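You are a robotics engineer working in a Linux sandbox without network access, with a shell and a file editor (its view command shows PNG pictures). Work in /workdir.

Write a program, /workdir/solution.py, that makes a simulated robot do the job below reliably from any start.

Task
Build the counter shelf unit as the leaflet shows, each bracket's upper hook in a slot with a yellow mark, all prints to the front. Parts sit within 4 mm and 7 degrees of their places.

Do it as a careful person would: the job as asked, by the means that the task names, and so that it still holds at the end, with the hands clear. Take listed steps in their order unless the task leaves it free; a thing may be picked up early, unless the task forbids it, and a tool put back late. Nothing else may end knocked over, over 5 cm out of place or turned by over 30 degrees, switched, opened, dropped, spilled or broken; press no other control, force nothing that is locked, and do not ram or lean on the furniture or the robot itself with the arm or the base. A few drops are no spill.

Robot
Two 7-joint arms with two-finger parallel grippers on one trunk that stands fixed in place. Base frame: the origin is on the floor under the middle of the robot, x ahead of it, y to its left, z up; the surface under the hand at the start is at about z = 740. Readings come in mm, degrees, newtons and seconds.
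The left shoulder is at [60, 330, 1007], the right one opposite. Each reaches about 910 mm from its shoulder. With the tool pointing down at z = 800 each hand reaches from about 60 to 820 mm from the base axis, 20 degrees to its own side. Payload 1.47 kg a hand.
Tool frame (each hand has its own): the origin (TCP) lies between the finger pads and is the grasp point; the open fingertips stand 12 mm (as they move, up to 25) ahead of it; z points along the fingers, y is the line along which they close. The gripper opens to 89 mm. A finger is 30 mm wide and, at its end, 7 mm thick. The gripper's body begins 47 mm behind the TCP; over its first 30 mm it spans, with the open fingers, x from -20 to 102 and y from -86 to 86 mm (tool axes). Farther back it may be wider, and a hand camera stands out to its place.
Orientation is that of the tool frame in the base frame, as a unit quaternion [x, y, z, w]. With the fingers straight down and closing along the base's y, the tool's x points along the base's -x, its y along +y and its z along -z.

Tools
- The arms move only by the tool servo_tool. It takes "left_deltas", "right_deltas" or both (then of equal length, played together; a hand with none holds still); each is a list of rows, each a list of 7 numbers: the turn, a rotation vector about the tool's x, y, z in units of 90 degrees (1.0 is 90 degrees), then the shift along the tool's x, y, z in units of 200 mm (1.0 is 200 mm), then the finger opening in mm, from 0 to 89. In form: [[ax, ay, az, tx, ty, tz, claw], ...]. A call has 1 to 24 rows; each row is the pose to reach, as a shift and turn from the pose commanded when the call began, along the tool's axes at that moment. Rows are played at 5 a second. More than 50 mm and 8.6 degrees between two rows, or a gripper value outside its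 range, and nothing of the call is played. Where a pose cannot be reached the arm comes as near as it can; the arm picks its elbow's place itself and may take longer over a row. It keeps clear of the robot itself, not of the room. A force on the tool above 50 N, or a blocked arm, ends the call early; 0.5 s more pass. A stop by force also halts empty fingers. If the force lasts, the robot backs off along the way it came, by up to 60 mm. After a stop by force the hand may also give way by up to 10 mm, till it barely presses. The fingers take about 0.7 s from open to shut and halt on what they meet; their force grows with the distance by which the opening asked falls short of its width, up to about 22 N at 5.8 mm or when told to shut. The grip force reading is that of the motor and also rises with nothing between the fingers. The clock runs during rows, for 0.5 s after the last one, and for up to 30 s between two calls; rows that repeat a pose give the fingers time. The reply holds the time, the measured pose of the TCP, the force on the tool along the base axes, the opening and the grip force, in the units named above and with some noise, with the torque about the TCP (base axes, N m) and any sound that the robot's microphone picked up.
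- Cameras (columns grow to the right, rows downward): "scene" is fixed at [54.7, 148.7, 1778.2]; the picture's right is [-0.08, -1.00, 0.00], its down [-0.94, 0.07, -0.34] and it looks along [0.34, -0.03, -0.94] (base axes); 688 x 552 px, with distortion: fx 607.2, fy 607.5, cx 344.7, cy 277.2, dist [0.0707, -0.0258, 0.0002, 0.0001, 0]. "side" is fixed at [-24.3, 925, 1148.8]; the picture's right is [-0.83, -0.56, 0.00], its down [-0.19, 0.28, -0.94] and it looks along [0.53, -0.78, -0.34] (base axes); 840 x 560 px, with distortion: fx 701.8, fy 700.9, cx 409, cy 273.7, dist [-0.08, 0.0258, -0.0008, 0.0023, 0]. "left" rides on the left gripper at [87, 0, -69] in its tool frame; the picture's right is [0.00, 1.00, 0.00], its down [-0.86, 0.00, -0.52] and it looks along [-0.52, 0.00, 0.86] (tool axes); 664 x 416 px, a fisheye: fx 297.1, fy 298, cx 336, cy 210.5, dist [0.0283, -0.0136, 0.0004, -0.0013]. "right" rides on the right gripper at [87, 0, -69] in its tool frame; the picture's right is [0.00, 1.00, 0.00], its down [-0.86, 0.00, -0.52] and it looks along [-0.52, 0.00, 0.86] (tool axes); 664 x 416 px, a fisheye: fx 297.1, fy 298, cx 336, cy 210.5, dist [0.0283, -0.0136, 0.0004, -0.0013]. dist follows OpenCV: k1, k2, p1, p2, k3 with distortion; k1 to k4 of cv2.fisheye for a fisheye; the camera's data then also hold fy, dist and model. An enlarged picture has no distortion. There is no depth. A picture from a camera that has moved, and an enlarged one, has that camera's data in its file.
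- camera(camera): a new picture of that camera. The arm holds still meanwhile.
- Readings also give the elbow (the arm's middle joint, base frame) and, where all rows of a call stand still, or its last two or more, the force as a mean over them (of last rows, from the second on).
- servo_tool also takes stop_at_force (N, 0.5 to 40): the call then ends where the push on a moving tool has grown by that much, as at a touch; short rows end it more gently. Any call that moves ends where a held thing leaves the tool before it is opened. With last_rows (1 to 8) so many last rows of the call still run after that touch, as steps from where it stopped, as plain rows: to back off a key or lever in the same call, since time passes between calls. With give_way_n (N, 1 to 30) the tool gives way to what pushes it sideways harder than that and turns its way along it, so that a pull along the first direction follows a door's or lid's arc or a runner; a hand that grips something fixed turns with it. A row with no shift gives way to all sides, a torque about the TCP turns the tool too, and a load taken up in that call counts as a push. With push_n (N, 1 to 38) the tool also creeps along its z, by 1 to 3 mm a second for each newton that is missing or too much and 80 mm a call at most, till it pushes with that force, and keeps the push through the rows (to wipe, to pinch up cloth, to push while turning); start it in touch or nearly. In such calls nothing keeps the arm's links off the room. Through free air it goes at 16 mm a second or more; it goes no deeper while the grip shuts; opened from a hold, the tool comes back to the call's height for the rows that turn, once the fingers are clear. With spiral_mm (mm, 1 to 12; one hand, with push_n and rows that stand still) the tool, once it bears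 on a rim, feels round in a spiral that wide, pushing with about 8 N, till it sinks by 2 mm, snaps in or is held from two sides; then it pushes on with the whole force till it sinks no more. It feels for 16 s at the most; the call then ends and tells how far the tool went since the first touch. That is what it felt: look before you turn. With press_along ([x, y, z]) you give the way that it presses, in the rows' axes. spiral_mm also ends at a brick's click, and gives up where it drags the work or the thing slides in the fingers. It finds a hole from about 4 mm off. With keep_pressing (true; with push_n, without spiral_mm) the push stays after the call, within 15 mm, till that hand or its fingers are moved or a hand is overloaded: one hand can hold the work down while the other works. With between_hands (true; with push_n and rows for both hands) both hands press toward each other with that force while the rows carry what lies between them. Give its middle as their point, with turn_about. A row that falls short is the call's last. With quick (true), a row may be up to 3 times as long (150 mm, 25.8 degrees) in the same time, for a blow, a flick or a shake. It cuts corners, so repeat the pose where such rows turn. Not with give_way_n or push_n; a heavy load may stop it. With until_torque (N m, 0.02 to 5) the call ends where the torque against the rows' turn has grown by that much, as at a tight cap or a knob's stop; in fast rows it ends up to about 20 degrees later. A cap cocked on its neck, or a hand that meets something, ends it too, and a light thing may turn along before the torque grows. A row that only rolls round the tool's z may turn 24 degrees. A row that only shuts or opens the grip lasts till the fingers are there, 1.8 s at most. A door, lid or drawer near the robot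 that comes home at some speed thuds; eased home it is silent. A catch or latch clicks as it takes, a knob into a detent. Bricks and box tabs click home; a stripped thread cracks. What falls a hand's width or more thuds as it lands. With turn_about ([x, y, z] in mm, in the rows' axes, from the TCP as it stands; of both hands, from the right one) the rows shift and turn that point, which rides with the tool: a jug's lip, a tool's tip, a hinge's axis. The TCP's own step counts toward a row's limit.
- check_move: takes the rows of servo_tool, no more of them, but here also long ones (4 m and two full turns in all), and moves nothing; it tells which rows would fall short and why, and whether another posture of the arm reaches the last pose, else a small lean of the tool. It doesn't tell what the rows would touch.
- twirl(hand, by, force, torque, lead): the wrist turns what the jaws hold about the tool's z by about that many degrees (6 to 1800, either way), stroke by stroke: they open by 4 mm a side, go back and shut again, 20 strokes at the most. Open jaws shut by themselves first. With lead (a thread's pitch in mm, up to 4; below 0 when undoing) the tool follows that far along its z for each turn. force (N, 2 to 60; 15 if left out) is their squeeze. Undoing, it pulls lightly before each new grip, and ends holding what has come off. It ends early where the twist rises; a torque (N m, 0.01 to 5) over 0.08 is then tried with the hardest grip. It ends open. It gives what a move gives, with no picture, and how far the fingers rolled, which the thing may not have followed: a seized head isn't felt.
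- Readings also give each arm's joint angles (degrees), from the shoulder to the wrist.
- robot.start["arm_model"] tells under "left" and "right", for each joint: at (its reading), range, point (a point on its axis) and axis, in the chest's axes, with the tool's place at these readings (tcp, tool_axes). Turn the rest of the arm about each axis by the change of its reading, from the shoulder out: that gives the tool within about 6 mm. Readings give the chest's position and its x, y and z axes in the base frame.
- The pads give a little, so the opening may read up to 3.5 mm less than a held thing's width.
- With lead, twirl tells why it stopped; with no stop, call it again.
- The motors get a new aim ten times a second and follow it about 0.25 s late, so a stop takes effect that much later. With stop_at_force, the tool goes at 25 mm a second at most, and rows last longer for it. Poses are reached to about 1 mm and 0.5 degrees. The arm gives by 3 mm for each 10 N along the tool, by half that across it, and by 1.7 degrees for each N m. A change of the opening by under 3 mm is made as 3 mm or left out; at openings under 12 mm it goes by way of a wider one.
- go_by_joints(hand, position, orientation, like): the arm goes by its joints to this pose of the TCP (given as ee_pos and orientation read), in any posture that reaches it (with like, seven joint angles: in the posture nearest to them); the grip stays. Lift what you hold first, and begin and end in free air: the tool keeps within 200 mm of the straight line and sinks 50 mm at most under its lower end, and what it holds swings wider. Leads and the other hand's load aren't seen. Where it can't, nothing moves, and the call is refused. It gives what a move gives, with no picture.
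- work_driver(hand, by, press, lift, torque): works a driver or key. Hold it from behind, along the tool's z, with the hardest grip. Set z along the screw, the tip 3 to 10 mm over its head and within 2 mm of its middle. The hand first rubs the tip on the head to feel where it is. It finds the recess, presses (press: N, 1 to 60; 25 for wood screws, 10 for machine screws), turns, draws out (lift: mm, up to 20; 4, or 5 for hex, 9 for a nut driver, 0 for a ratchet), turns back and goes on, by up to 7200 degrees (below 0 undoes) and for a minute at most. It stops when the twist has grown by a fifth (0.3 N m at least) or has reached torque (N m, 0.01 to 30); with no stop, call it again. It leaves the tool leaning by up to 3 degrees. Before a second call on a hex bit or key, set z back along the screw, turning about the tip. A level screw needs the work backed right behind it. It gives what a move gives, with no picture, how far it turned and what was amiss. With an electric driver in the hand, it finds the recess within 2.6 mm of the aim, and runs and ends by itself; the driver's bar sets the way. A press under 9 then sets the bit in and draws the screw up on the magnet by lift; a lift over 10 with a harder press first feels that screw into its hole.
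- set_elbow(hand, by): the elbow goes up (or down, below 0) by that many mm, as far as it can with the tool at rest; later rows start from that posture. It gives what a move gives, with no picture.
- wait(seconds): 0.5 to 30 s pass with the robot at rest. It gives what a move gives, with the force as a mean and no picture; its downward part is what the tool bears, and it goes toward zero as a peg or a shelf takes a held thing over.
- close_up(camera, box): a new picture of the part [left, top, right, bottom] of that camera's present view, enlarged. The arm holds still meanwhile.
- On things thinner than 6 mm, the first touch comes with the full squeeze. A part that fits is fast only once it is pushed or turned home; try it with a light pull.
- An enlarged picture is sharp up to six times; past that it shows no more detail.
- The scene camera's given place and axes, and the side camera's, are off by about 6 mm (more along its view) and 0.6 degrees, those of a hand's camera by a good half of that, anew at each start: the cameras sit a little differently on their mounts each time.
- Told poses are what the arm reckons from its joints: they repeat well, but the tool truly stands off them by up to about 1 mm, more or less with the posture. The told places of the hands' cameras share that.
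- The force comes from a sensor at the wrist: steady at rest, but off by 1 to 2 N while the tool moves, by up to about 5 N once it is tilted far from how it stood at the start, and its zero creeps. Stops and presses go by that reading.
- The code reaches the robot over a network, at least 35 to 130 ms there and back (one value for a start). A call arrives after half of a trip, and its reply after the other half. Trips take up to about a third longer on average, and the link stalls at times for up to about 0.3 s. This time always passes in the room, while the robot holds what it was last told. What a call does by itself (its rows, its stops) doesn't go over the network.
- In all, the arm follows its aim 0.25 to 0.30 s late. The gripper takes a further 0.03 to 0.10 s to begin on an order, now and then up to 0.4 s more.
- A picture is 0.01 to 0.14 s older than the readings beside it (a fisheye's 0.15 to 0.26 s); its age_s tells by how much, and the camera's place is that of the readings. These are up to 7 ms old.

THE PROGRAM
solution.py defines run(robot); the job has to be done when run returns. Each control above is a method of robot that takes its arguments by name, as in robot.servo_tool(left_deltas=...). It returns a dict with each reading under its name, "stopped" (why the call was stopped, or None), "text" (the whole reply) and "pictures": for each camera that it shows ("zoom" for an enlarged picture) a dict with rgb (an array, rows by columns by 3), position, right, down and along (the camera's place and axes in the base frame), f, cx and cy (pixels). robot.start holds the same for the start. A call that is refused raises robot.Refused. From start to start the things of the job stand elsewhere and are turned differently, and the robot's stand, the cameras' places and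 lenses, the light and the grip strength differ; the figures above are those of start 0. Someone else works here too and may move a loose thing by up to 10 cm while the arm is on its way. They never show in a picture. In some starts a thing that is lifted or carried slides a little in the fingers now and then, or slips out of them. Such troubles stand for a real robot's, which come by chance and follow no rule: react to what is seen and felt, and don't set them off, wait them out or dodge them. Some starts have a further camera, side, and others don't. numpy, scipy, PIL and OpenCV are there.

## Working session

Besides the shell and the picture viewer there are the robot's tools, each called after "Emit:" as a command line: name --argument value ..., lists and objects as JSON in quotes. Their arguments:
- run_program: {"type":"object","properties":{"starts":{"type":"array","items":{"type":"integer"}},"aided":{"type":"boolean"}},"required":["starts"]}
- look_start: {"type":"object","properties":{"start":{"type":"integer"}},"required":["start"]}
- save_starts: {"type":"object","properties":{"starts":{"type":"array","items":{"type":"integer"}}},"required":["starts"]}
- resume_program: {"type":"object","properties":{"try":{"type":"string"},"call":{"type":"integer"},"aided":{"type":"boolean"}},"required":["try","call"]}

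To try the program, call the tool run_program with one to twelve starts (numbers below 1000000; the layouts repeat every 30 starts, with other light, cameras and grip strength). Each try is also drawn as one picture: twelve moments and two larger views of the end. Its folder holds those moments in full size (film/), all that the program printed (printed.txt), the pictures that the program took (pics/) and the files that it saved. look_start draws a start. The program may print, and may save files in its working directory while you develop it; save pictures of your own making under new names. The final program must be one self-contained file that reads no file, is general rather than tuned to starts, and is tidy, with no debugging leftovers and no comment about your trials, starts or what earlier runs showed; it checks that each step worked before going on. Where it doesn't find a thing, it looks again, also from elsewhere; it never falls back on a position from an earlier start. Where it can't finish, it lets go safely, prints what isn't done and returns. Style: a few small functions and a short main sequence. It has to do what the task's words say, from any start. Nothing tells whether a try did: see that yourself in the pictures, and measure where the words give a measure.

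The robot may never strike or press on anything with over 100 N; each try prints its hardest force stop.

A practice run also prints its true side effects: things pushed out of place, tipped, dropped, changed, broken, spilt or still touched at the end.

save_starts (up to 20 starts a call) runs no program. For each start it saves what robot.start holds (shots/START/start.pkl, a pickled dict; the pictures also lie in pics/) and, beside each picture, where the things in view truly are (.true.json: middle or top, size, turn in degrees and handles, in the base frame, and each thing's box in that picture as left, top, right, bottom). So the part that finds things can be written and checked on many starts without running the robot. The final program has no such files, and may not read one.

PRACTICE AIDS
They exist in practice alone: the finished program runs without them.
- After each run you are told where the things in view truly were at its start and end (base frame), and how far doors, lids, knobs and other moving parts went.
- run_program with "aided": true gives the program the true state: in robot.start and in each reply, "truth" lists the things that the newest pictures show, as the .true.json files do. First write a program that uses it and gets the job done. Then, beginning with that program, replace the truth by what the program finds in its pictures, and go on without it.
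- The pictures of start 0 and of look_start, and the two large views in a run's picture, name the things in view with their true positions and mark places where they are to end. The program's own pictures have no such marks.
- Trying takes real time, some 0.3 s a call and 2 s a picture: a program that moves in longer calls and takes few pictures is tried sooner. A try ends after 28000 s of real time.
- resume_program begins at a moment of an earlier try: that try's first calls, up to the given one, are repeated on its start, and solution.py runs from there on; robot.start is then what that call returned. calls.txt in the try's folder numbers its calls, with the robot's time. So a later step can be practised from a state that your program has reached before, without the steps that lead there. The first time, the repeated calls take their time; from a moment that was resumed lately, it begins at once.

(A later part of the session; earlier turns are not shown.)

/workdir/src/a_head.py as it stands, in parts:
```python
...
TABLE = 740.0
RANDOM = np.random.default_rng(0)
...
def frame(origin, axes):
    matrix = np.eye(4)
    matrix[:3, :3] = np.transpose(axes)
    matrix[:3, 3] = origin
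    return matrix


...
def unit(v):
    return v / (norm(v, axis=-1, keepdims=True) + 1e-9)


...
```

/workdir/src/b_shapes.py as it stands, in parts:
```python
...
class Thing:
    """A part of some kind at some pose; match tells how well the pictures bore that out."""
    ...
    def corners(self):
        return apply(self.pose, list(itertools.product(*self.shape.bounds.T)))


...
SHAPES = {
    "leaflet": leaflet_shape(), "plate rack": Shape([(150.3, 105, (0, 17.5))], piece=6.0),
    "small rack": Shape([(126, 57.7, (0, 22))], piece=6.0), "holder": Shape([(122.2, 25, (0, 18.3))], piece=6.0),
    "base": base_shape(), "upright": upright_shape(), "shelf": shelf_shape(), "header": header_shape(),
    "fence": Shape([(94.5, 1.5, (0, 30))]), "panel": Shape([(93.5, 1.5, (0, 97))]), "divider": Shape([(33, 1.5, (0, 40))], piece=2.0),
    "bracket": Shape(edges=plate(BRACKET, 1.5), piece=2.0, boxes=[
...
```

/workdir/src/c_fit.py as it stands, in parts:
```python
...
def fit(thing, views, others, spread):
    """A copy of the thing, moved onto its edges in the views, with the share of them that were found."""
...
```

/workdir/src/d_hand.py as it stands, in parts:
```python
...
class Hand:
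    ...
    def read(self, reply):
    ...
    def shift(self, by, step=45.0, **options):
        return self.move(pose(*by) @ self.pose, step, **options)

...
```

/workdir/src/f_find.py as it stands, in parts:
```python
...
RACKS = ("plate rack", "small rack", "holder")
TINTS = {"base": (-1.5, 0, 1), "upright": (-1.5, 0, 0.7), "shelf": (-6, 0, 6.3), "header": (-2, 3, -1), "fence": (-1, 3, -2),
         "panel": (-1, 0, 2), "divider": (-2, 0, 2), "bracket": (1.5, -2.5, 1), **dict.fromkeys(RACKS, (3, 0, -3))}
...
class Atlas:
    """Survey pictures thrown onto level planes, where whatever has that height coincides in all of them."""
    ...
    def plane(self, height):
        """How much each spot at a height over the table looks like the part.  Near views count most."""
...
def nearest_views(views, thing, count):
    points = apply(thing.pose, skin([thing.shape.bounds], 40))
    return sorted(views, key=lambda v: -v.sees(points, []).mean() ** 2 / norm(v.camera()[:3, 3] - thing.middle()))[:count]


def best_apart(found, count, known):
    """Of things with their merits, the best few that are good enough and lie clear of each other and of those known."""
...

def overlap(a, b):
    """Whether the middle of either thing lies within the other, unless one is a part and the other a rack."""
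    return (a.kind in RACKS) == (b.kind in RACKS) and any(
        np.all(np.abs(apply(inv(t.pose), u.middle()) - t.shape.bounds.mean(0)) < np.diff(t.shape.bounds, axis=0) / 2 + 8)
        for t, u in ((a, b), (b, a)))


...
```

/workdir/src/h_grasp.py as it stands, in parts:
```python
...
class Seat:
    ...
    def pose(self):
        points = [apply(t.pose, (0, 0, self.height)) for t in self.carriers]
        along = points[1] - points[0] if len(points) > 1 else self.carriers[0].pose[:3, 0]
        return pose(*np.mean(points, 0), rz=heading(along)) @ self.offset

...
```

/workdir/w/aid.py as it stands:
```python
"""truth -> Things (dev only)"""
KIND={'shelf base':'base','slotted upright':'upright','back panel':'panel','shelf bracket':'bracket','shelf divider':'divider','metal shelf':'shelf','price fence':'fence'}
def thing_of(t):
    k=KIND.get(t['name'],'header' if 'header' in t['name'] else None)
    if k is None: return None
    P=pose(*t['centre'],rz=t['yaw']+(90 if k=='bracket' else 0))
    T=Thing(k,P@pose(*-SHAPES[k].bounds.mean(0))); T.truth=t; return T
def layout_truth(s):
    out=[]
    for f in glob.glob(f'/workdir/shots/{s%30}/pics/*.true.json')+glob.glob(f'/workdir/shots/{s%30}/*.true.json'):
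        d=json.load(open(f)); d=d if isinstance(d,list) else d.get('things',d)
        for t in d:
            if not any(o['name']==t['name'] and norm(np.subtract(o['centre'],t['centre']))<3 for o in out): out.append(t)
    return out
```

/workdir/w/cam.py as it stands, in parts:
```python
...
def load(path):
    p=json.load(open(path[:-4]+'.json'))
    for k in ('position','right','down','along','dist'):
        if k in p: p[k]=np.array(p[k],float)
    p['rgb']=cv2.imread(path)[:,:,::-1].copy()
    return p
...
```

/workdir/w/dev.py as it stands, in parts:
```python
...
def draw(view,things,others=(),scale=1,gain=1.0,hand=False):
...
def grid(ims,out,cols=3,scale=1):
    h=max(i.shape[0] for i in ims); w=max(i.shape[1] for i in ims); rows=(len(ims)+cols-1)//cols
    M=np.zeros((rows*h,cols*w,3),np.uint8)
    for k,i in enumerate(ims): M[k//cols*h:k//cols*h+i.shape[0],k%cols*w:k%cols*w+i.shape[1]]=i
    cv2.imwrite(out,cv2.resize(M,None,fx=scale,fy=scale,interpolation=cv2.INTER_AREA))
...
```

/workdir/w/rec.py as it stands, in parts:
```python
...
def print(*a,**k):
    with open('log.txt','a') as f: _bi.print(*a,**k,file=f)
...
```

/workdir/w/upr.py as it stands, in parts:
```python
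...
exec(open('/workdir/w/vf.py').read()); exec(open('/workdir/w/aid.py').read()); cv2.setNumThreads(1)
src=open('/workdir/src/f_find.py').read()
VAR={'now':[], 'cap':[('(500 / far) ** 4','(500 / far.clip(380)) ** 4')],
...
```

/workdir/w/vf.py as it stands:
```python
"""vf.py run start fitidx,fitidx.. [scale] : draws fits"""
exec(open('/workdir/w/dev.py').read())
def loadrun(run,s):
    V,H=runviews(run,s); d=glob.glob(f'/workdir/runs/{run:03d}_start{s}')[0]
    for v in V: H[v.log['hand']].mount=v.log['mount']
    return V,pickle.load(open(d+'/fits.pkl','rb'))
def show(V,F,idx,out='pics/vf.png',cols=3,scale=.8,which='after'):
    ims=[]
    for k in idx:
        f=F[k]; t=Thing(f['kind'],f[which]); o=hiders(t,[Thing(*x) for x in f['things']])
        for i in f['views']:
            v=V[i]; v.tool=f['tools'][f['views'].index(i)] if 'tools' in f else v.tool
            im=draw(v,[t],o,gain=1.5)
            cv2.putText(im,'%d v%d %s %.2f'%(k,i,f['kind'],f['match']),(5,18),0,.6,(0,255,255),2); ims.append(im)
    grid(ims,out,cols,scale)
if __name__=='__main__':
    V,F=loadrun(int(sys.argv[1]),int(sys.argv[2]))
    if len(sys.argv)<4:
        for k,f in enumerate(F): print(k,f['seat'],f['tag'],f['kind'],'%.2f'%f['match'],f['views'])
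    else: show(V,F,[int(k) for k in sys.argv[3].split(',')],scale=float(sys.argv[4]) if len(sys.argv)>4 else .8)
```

View /workdir/pics/a.png

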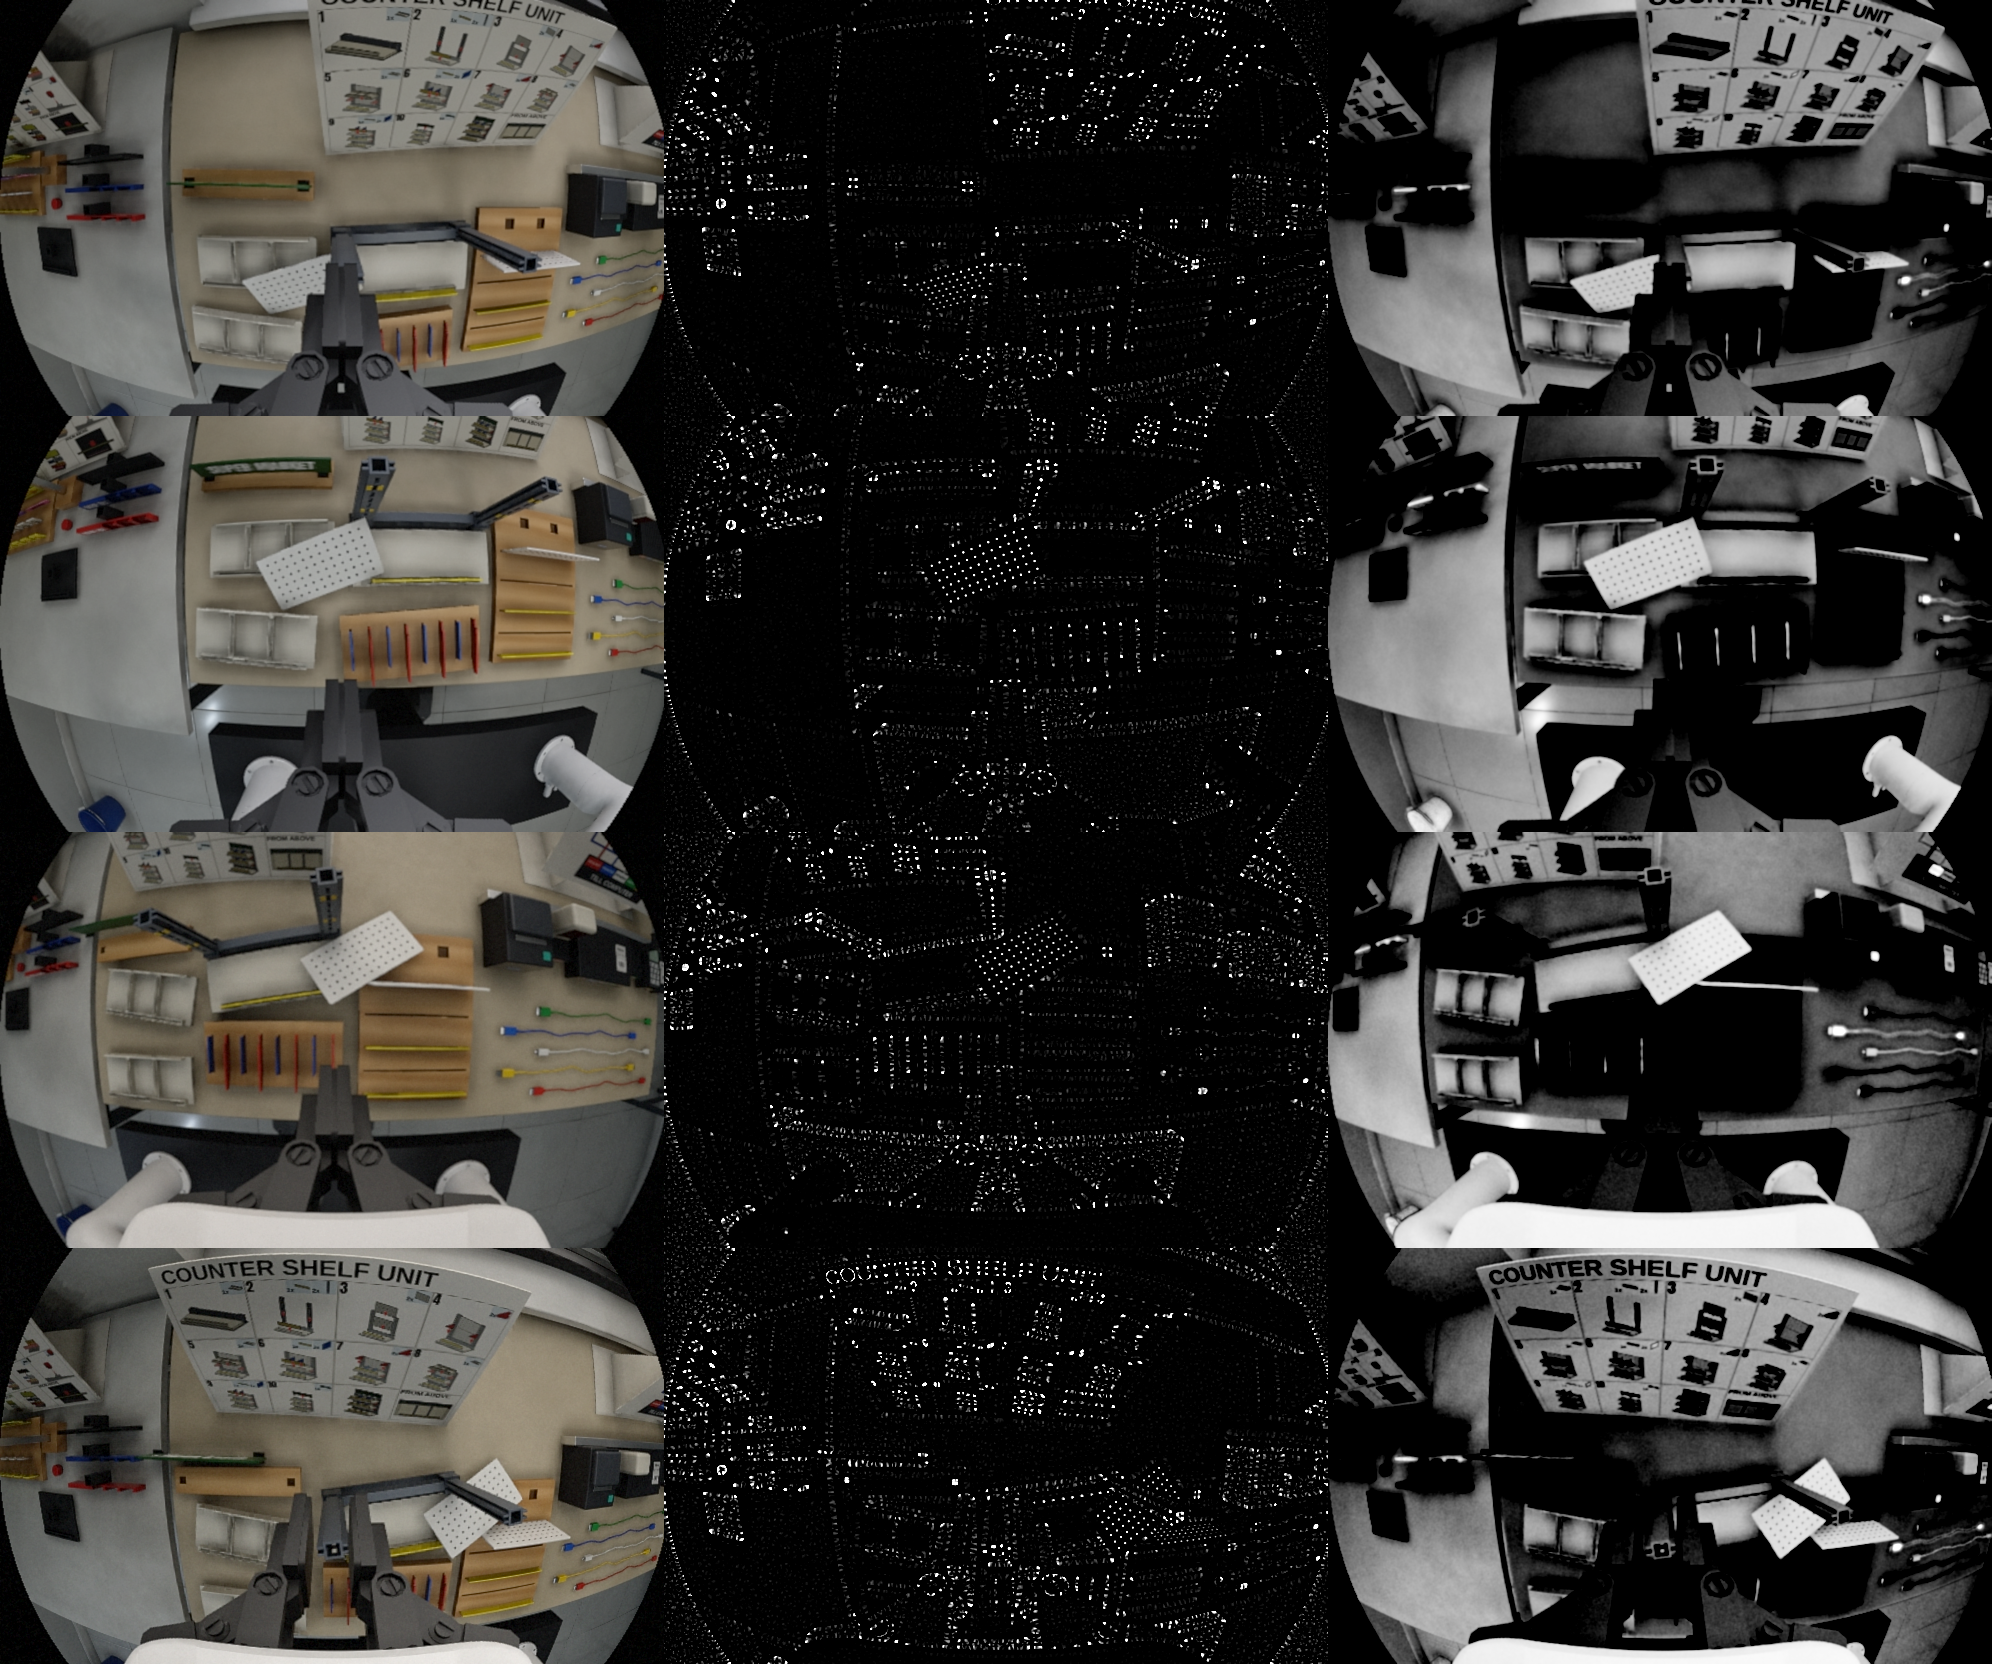

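```bash
cd /workdir; python3 - <<'EOF'
s=open('src/f_find.py').read()
a=s.index('def overlap')
s=s[:a]+'''def stencil(kind):
    """Points on a part's middle plane, from its middle: the first half on the part, the second half just round it."""
    boxes, (low, high) = SHAPES[kind].boxes, SHAPES[kind].bounds
    flat = np.arange(3) != (high - low).argmin()
    points = RANDOM.uniform(low - 10, high + 10, (4000, 3))
    gap = np.maximum(boxes[:, 0] - points[:, None], points[:, None] - boxes[:, 1])[..., flat].max(-1).min(-1)
    return (np.vstack([points[(gap < -0.5) & (gap > -18)][:90], points[(gap > 3) & (gap < 10)][:90]]) - (low + high) / 2) * flat


def stray_guesses(atlas, kind, area, count):
    """Any poses within the area in which a part's outline stands out in colour, with scores."""
    step, points = np.array([atlas.CELL, atlas.CELL, 6.0]), np.float32(stencil(kind))
    corner = np.r_[np.subtract(atlas.MIDDLE, atlas.HALF * atlas.CELL), TABLE]
    volume = np.dstack([np.float16(atlas.plane(height).T) for height in np.arange(44) * step[2]])
    inside = np.zeros(volume.shape[:2], np.uint8)
    cv2.fillConvexPoly(inside, cv2.convexHull(np.int32((area[:, 1::-1] - corner[1::-1]) / atlas.CELL)), 1)

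    def score(middles, turns):
        spots = (np.float32(turns.as_matrix()) @ points.T).transpose(0, 2, 1) + np.float32(middles - corner)[:, None]
        cells = np.int16(spots / np.float32(step) + 0.5).clip(0, np.subtract(volume.shape, 1))
        on, round_it = np.split(np.float32(volume[cells[..., 0], cells[..., 1], cells[..., 2]]), 2, 1)
        sunk = -spots[:, :len(points) // 2, 2].min(1).clip(None, 0)
        return on.mean(1) - 0.5 * on.std(1) - round_it.mean(1) - 0.02 * sunk

    odds = (np.float32(volume).clip(0.02) ** 3 * cv2.dilate(inside, np.ones((41, 41)))[..., None]).ravel()
    cells = np.searchsorted(np.cumsum(odds, dtype=float), RANDOM.random(3000) * odds.sum(dtype=float))
    middles, turns = corner + np.transpose(np.unravel_index(cells, volume.shape)) * step, Rotation.random(3000, RANDOM)
    merit = score(middles, turns)
    for stage in range(150):
        keep = np.argsort(-merit)[:int(3000 * 0.98 ** stage)]
        middles, turns, merit = middles[keep], turns[keep], merit[keep]
        size = RANDOM.choice([0.15, 0.4, 1.0], (len(keep), 1)) * 0.99 ** stage
        moved = middles + RANDOM.normal(size=middles.shape) * 14 * size
        turned = Rotation.from_rotvec(RANDOM.normal(size=middles.shape) * 0.45 * size) * turns
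        better = (new := score(moved, turned)) > merit
        middles[better], merit[better] = moved[better], new[better]
        turns = Rotation.from_quat(np.where(better[:, None], turned.as_quat(), turns.as_quat()))
    best = []
    for k in np.argsort(-merit):
        guess = Thing(kind, frame(middles[k], turns[k].as_matrix().T) @ pose(*-SHAPES[kind].bounds.mean(0)))
        if len(best) < count and all(norm(guess.corners()[:, None] - t.corners(), axis=-1).min(1).max() > 16 for _, t in best):
            best.append((merit[k], guess))
    return best


def flips(thing):
    """The thing as it is and as it would be if turned over or end for end within its bounds."""
    middle = pose(*thing.shape.bounds.mean(0))
    turns = range(0, 360, 90 if thing.kind == "upright" else 180)
    return [Thing(thing.kind, thing.pose @ middle @ pose(ry=over) @ pose(rz=turn) @ inv(middle))
            for over in (0, 180) for turn in turns]


def find_strays(views, kind, count, known, area):
    """The best few things of a kind that lie anyhow."""
    alike = [t for t in known if t.kind == "leaflet" or unit(np.array(TINTS[t.kind])) @ unit(np.array(TINTS[kind])) > 0.8]
    found = []
    for score, guess in stray_guesses(Atlas(views, kind, alike), kind, area, count + 6):
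        near = nearest_views(views, guess, 5)
        for flipped in flips(guess)[:1 if kind in ("panel", "fence", "divider") else None]:
            thing = fit(flipped, near, known, stray_spread(guess, 6))
            found.append((thing.match + 0.5 * score, thing))
            print("   stray", kind, "%.2f %.2f" % (score, thing.match), guess.middle().round(), thing.middle().round())  #D
    return best_apart(found, count, [t for t in known if t.kind == kind])


def stray_spread(thing, shift):
    """How far off a thing may be in every way, if each of its ends may be off by about that shift."""
    size = np.diff(thing.shape.bounds, axis=0)[0]
    return np.r_[shift, shift, shift, np.minimum(np.degrees(2 * shift / np.sqrt(size @ size - size ** 2)), 3 * shift)]


'''+s[a:]
open('src/f_find.py','w').write(s)
EOF
cat > w/t5.py <<'EOF'
__name__='x'; exec(open('/workdir/w/vf.py').read()); exec(open('/workdir/w/aid.py').read()); import time
ims=[]
for s,i0,kind,name in ((98,58,'panel','upper_panel'),(100,68,'panel','upper_panel'),(107,47,'upright','right_upright')):
    V,F=loadrun(27,s); d=pickle.load(open(f'runs/027_start{s}/state_{name}.pkl','rb'))
    V=V[-10:]
    known=[Thing(k,p) for k,p,_,_ in d['loose']+d['built']+d['fixed'] if not(k==kind=='upright' and p[2,3]<745)]+[Thing(*x) for x in pickle.load(open(f'pics/found{s}.pkl','rb')) if x[0] in RACKS]
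    print(s,[(t['centre'],t.get('tilt')) for t in V[-1].log['truth'] if kind in t['name']])
    t0=time.time(); R=find_strays(V,kind,1,known,d['area']); print('%.0fs'%(time.time()-t0),[(t.middle().round(),t.merit,np.degrees(np.arccos(t.pose[2,2])).round()) for t in R])
    if R: ims+=[draw(v,R,known,gain=1.3) for v in nearest_views(V,R[0],3)]
grid(ims,'pics/a.png',3,1)
EOF
python3 w/t5.py
```

```text
98 [([482.0, 228.0, 778.0], 64), ([569.0, 56.0, 831.0], 0)]
   stray panel 0.28 0.78 [477. 228. 794.] [482. 229. 777.]
   stray panel 0.28 0.19 [-55.  56. 960.] [-47.  52. 953.]
   stray panel 0.28 0.15 [  74. -308.  897.] [  74. -308.  899.]
   stray panel 0.27 0.26 [473. 190. 861.] [473. 193. 865.]
   stray panel 0.27 0.27 [478. 237. 829.] [477. 238. 831.]
   stray panel 0.27 0.14 [-78. -55. 920.] [-78. -58. 921.]
   stray panel 0.25 0.37 [  42. -452.  967.] [  44. -452.  965.]
8s [(array([482., 229., 777.]), np.float32(0.916526), np.float64(65.0))]
100 [([523.0, -98.0, 773.0], 105), ([550.0, 65.0, 831.0], 1)]
   stray panel 0.46 0.39 [ 527. -101.  783.] [527. -99. 780.]
   stray panel 0.38 0.42 [522. -98. 795.] [523. -95. 788.]
   stray panel 0.36 0.45 [524. -90. 803.] [526. -98. 787.]
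   stray panel 0.36 0.36 [510. -79. 790.] [515. -83. 791.]
   stray panel 0.34 0.39 [ 521. -105.  813.] [ 524. -103.  804.]
   stray panel 0.33 0.81 [516. -91. 790.] [523. -97. 772.]
   stray panel 0.33 0.48 [ 545. -127.  773.] [ 546. -130.  763.]
9s [(array([523., -97., 772.]), np.float32(0.973058), np.float64(105.0))]
107 [([586.0, 220.0, 769.0], 80), ([542.0, 230.0, 864.0], 0)]
   stray upright 0.43 0.21 [ 13. 300. 882.] [ 14. 304. 878.]
   stray upright 0.43 0.22 [ 13. 300. 882.] [ 11. 292. 877.]
   stray upright 0.43 0.23 [ 13. 300. 882.] [ 19. 306. 879.]
   stray upright 0.43 0.23 [ 13. 300. 882.] [ 10. 294. 876.]
   stray upright 0.43 0.22 [ 13. 300. 882.] [ 19. 301. 876.]
   stray upright 0.43 0.18 [ 13. 300. 882.] [  5. 287. 879.]
   stray upright 0.43 0.19 [ 13. 300. 882.] [ 22. 292. 873.]
   stray upright 0.43 0.20 [ 13. 300. 882.] [ 12. 291. 874.]
   stray upright 0.35 0.24 [ -5. 309. 855.] [  4. 314. 853.]
   stray upright 0.35 0.23 [ -5. 309. 855.] [ -9. 311. 855.]
   stray upright 0.35 0.21 [ -5. 309. 855.] [-16. 300. 858.]
   stray upright 0.35 0.23 [ -5. 309. 855.] [ -8. 306. 852.]
   stray upright 0.35 0.19 [ -5. 309. 855.] [-13. 303. 857.]
   stray upright 0.35 0.25 [ -5. 309. 855.] [ -3. 304. 854.]
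   stray upright 0.35 0.21 [ -5. 309. 855.] [  0. 313. 853.]
   stray upright 0.35 0.22 [ -5. 309. 855.] [ -5. 300. 855.]
   stray upright 0.35 0.25 [ 78. 421. 975.] [ 77. 422. 980.]
   stray upright 0.35 0.18 [ 78. 421. 975.] [ 74. 416. 972.]
   stray upright 0.35 0.30 [ 78. 421. 975.] [ 78. 424. 980.]
   stray upright 0.35 0.30 [ 78. 421. 975.] [ 77. 423. 979.]
   stray upright 0.35 0.29 [ 78. 421. 975.] [ 78. 423. 979.]
   stray upright 0.35 0.30 [ 78. 421. 975.] [ 79. 426. 983.]
   stray upright 0.35 0.15 [ 78. 421. 975.] [ 82. 425. 978.]
   stray upright 0.35 0.29 [ 78. 421. 975.] [ 76. 424. 983.]
   stray upright 0.34 0.21 [ -7. 324. 842.] [ -7. 317. 839.]
   stray upright 0.34 0.22 [ -7. 324. 842.] [ -2. 317. 842.]
   stray upright 0.34 0.20 [ -7. 324. 842.] [ -6. 313. 838.]
   stray upright 0.34 0.23 [ -7. 324. 842.] [  3. 320. 837.]
   stray upright 0.34 0.22 [ -7. 324. 842.] [-10. 320. 839.]
   stray upright 0.34 0.19 [ -7. 324. 842.] [ -8. 306. 831.]
   stray upright 0.34 0.21 [ -7. 324. 842.] [-12. 329. 841.]
   stray upright 0.34 0.22 [ -7. 324. 842.] [ -0. 319. 831.]
   stray upright 0.34 0.22 [ -4. 315. 854.] [  4. 317. 849.]
   stray upright 0.34 0.24 [ -4. 315. 854.] [ -1. 310. 849.]
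   stray upright 0.34 0.23 [ -4. 315. 854.] [  2. 312. 853.]
   stray upright 0.34 0.23 [ -4. 315. 854.] [ -1. 310. 848.]
   stray upright 0.34 0.26 [ -4. 315. 854.] [  6. 312. 851.]
   stray upright 0.34 0.20 [ -4. 315. 854.] [ -9. 314. 855.]
   stray upright 0.34 0.25 [ -4. 315. 854.] [ -1. 309. 855.]
   stray upright 0.34 0.17 [ -4. 315. 854.] [ -3. 320. 854.]
   stray upright 0.33 0.19 [ 15. 295. 887.] [ 13. 299. 886.]
   stray upright 0.33 0.26 [ 15. 295. 887.] [ 17. 275. 881.]
   stray upright 0.33 0.17 [ 15. 295. 887.] [ 10. 297. 885.]
   stray upright 0.33 0.21 [ 15. 295. 887.] [ 26. 295. 882.]
   stray upright 0.33 0.20 [ 15. 295. 887.] [ 20. 291. 882.]
   stray upright 0.33 0.20 [ 15. 295. 887.] [ 32. 296. 881.]
   stray upright 0.33 0.21 [ 15. 295. 887.] [ 15. 296. 886.]
   stray upright 0.33 0.18 [ 15. 295. 887.] [ 15. 290. 884.]
   stray upright 0.33 0.23 [  8. 298. 888.] [ 15. 298. 884.]
   stray upright 0.33 0.19 [  8. 298. 888.] [  9. 301. 890.]
   stray upright 0.33 0.21 [  8. 298. 888.] [ 19. 298. 882.]
   stray upright 0.33 0.19 [  8. 298. 888.] [  1. 298. 891.]
   stray upright 0.33 0.16 [  8. 298. 888.] [  4. 293. 890.]
   stray upright 0.33 0.17 [  8. 298. 888.] [  9. 300. 889.]
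   stray upright 0.33 0.20 [  8. 298. 888.] [ 18. 296. 884.]
   stray upright 0.33 0.16 [  8. 298. 888.] [  1. 298. 894.]
14s []
```

```bash
cd /workdir; python3 - <<'EOF'
import glob,re,collections,numpy as np
D=collections.defaultdict(list)
for f in sorted(glob.glob('runs/02[67]_*/log.txt')):
    for l in open(f):
        m=re.match(r'\s+fit (held|seated|ref|) ?(\w+) ([\d.]+)',l)
        if m: D[m[1],m[2]].append(float(m[3]))
for k in sorted(D): v=np.sort(D[k]); print(k,len(v),v[:6],'med %.2f'%np.median(v))
EOF
grep -h "plan" runs/027_start97/log.txt | head -20; sed -n 1,40p runs/027_start97/log.txt | cut -c1-150
```

```text
('', 'base') 33 [0.52 0.53 0.54 0.55 0.55 0.58] med 0.67
('', 'bracket') 66 [0.6  0.62 0.67 0.69 0.69 0.71] med 0.75
('', 'divider') 50 [0.69 0.7  0.7  0.71 0.71 0.71] med 0.76
('', 'fence') 72 [0.69 0.7  0.72 0.74 0.74 0.74] med 0.80
('', 'header') 15 [0.55 0.58 0.61 0.63 0.64 0.66] med 0.67
('', 'panel') 32 [0.58 0.62 0.65 0.67 0.68 0.7 ] med 0.74
('', 'shelf') 65 [0.49 0.5  0.51 0.54 0.55 0.56] med 0.65
('', 'upright') 143 [0.55 0.57 0.57 0.59 0.59 0.59] med 0.70
('held', 'bracket') 75 [0.47 0.5  0.52 0.53 0.55 0.55] med 0.63
('held', 'divider') 63 [0.6  0.6  0.61 0.62 0.62 0.63] med 0.69
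('held', 'fence') 116 [0.41 0.43 0.46 0.51 0.57 0.58] med 0.76
('held', 'header') 15 [0.48 0.5  0.54 0.55 0.59 0.6 ] med 0.63
('held', 'panel') 52 [0.19 0.21 0.52 0.56 0.57 0.57] med 0.66
('held', 'shelf') 37 [0.49 0.5  0.51 0.51 0.52 0.52] med 0.58
('held', 'upright') 56 [0.55 0.58 0.58 0.6  0.6  0.6 ] med 0.65
('ref', 'base') 135 [0.47 0.5  0.51 0.51 0.51 0.52] med 0.60
('ref', 'shelf') 100 [0.46 0.47 0.47 0.47 0.47 0.48] med 0.63
('ref', 'upright') 283 [0. 0. 0. 0. 0. 0.] med 0.65
('seated', 'bracket') 22 [0.64 0.67 0.7  0.72 0.72 0.73] med 0.74
('seated', 'divider') 21 [0.56 0.66 0.66 0.66 0.69 0.7 ] med 0.72
('seated', 'fence') 22 [0.67 0.67 0.69 0.7  0.71 0.71] med 0.74
('seated', 'header') 5 [0.61 0.62 0.69 0.69 0.7 ] med 0.69
('seated', 'panel') 14 [0.51 0.57 0.6  0.63 0.64 0.68] med 0.71
('seated', 'shelf') 11 [0.56 0.56 0.57 0.61 0.61 0.62] med 0.62
('seated', 'upright') 18 [0.67 0.67 0.68 0.69 0.69 0.7 ] med 0.71
 plan left 0.1 [ -0.    -0.    42.49   0.   180.     0.  ]
 plan right 0.9 [  -0.     -4.1   209.85 -122.05 -122.05  -10.68]
 plan left 2.4 [  -0.     -8.07  211.31 -116.4  -116.4   -20.53]
 plan left 8.3 [ 11.28   0.   112.08 177.27  -0.    31.26]
 plan left 0.0 [  0.     0.    84.49 180.     0.     0.  ]
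 plan right 1.0 [-54.6  -0.    8.5   0.  165.    0. ]
 plan right 2.7 [-64.38  -0.     9.16   0.   140.     0.  ]
 plan left 0.8 [   0.     -2.6    33.37 -122.05  122.05   10.68]
 plan left 0.0 [  0.     0.    42.49 180.     0.     0.  ]
 plan right 0.5 [  2.22   0.    47.7  179.83   0.    -7.85]
 plan left 0.6 [ -6.6  -0.   49.5   0.  165.    0. ]
 plan right 0.2 [-48.    -0.     5.49   0.   180.     0.  ]
 plan left 0.6 [-43.57   0.     7.7  179.32   0.   -15.69]
 plan left 0.6 [ -0.     1.31  32.25 124.72 124.72  -5.45]
 plan left 0.2 [  0.     0.    42.49 180.     0.     0.  ]
 plan left 0.4 [  4.43   0.    48.7  179.32   0.   -15.69]
 plan left 0.5 [ -2.22   0.    47.7  179.83  -0.     7.85]
 plan left 0.0 [  0.     0.    59.47 180.     0.     0.  ]
[('she', 0.45), ('she', 0.43), ('pan', 0.63), ('pan', 0.57), ('fen', 0.55), ('fen', 0.54), ('fen', 0.53), ('div', 0.55), ('div', 0.47), ('div', 0.48),
== bottom fence call 62 t 129.7 cpu 61
  inspect fence [(0.8, -0.27), (0.8, 0.27)]
  fit  fence 0.81 [ 0.01 -0.02  0.01 -0.04  0.01 -0.  ] v [18, 19]
 plan left 0.1 [ -0.    -0.    42.49   0.   180.     0.  ]
  fit  fence 0.79 [ 0.16 -0.81  0.17  0.04 -0.09  0.09] v [20, 21]
  fit  fence 0.80 [ 0.03 -0.17  0.01  0.48  0.01  0.06] v [22]
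  gripped 2.8 [ 0.4 -0.1 -0.2] [-0.34 -0.    0.41 -0.   -0.04  0.  ]
  fit  base 0.62 [-0.25 -0.81  0.32  0.01 -0.02  0.05] v [23, 24]
  fit ref base 0.58 [ 0.07  0.08 -0.11  0.    0.01 -0.01] v [25]
  fit held fence 0.63 [ 0.56 -0.   -2.84  0.    0.21 -0.  ] v [25]
   at [-0.23  0.07 15.64]
  fit ref base 0.63 [-0.02  0.18 -0.27  0.01  0.02 -0.01] v [26]
  fit held fence 0.75 [-0.16  0.    0.12  0.    0.04  0.  ] v [26]
   [121] stop: stopped in row 5 (left hand): the force on the tool changed by as much as was as
  felt [ 0.  0. -4.  0.] at [0.11 0.44 0.04] [0.1 0.1 0.7]
  fit ref base 0.54 [ 0.06  2.33 -0.54 -0.02  0.01 -0.  ] v [27]
  fit held fence 0.63 [-0.61 -0.   -1.17  0.    0.15 -0.  ] v [27]
  fit seated fence 0.70 [-0.35 -0.04 -0.55  0.12 -0.3  -0.15] v [28, 29]
== left upright call 133 t 263.8 cpu 66
  inspect upright [(0.68, 0.3), (0.35, -0.15), (0.63, -0.3), (0.36, 0.15)]
  fit  upright 0.68 [ 0.02  0.02 -0.03 -0.02 -0.02 -0.04] v [30, 31]
 plan right 0.9 [  -0.     -4.1   209.85 -122.05 -122.05  -10.68]
  fit  upright 0.66 [ 0.35 -0.58 -0.32 -0.12  0.02  0.49] v [32, 33]
  fit  upright 0.66 [-0.38 -0.07 -0.17  0.03  0.    0.03] v [34]
  gripped 34.0 [0.5 0.2 0. ] [ 0.19  0.    0.18  0.   -0.18 -0.  ]
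  fit  base 0.63 [ 0.53  0.92  0.42 -0.02  0.01 -0.2 ] v [35, 36]
  fit ref base 0.56 [-1.71 -0.54 -1.35  0.    0.01  0.  ] v [37]
  fit held upright 0.55 [0.   0.91 1.77 0.13 0.   0.  ] v [37]
   at [-0.74 -0.53 37.73]
  fit ref base 0.55 [-1.89 -0.55 -1.4   0.    0.01  0.  ] v [38]
  fit held upright 0.58 [ 0.   -0.09  0.48 -0.01  0.    0.  ] v [38]
   [191] stop: stopped in row 18 (right hand): the force on the tool changed by as much as was 
  felt [ 0.  0. -4.  0.] at [0.29 0.88 4.44] [ 0.6  0.6 -0.3]
   [194] stop: stopped in row 6 (right hand): the force on the tool changed by as much as was a
  felt [ 0.  0. -4.  0.] at [0.33 0.17 4.43] [ 0.2  0.4 -0.4]
   [197] stop: stopped in row 6 (right hand): the force on the tool changed by as much as was a
  felt [ 0.  0. -4.  0.] at [0.16 1.6  4.24] [ 0.7  0.3 -0.2]
   [200] stop: stopped in row 6 (right hand): the force on the tool changed by as much as was a
  felt [ 0.  0. -4.  0.] at [0.25 2.29 4.33] [ 0.4  0.  -0.4]
```

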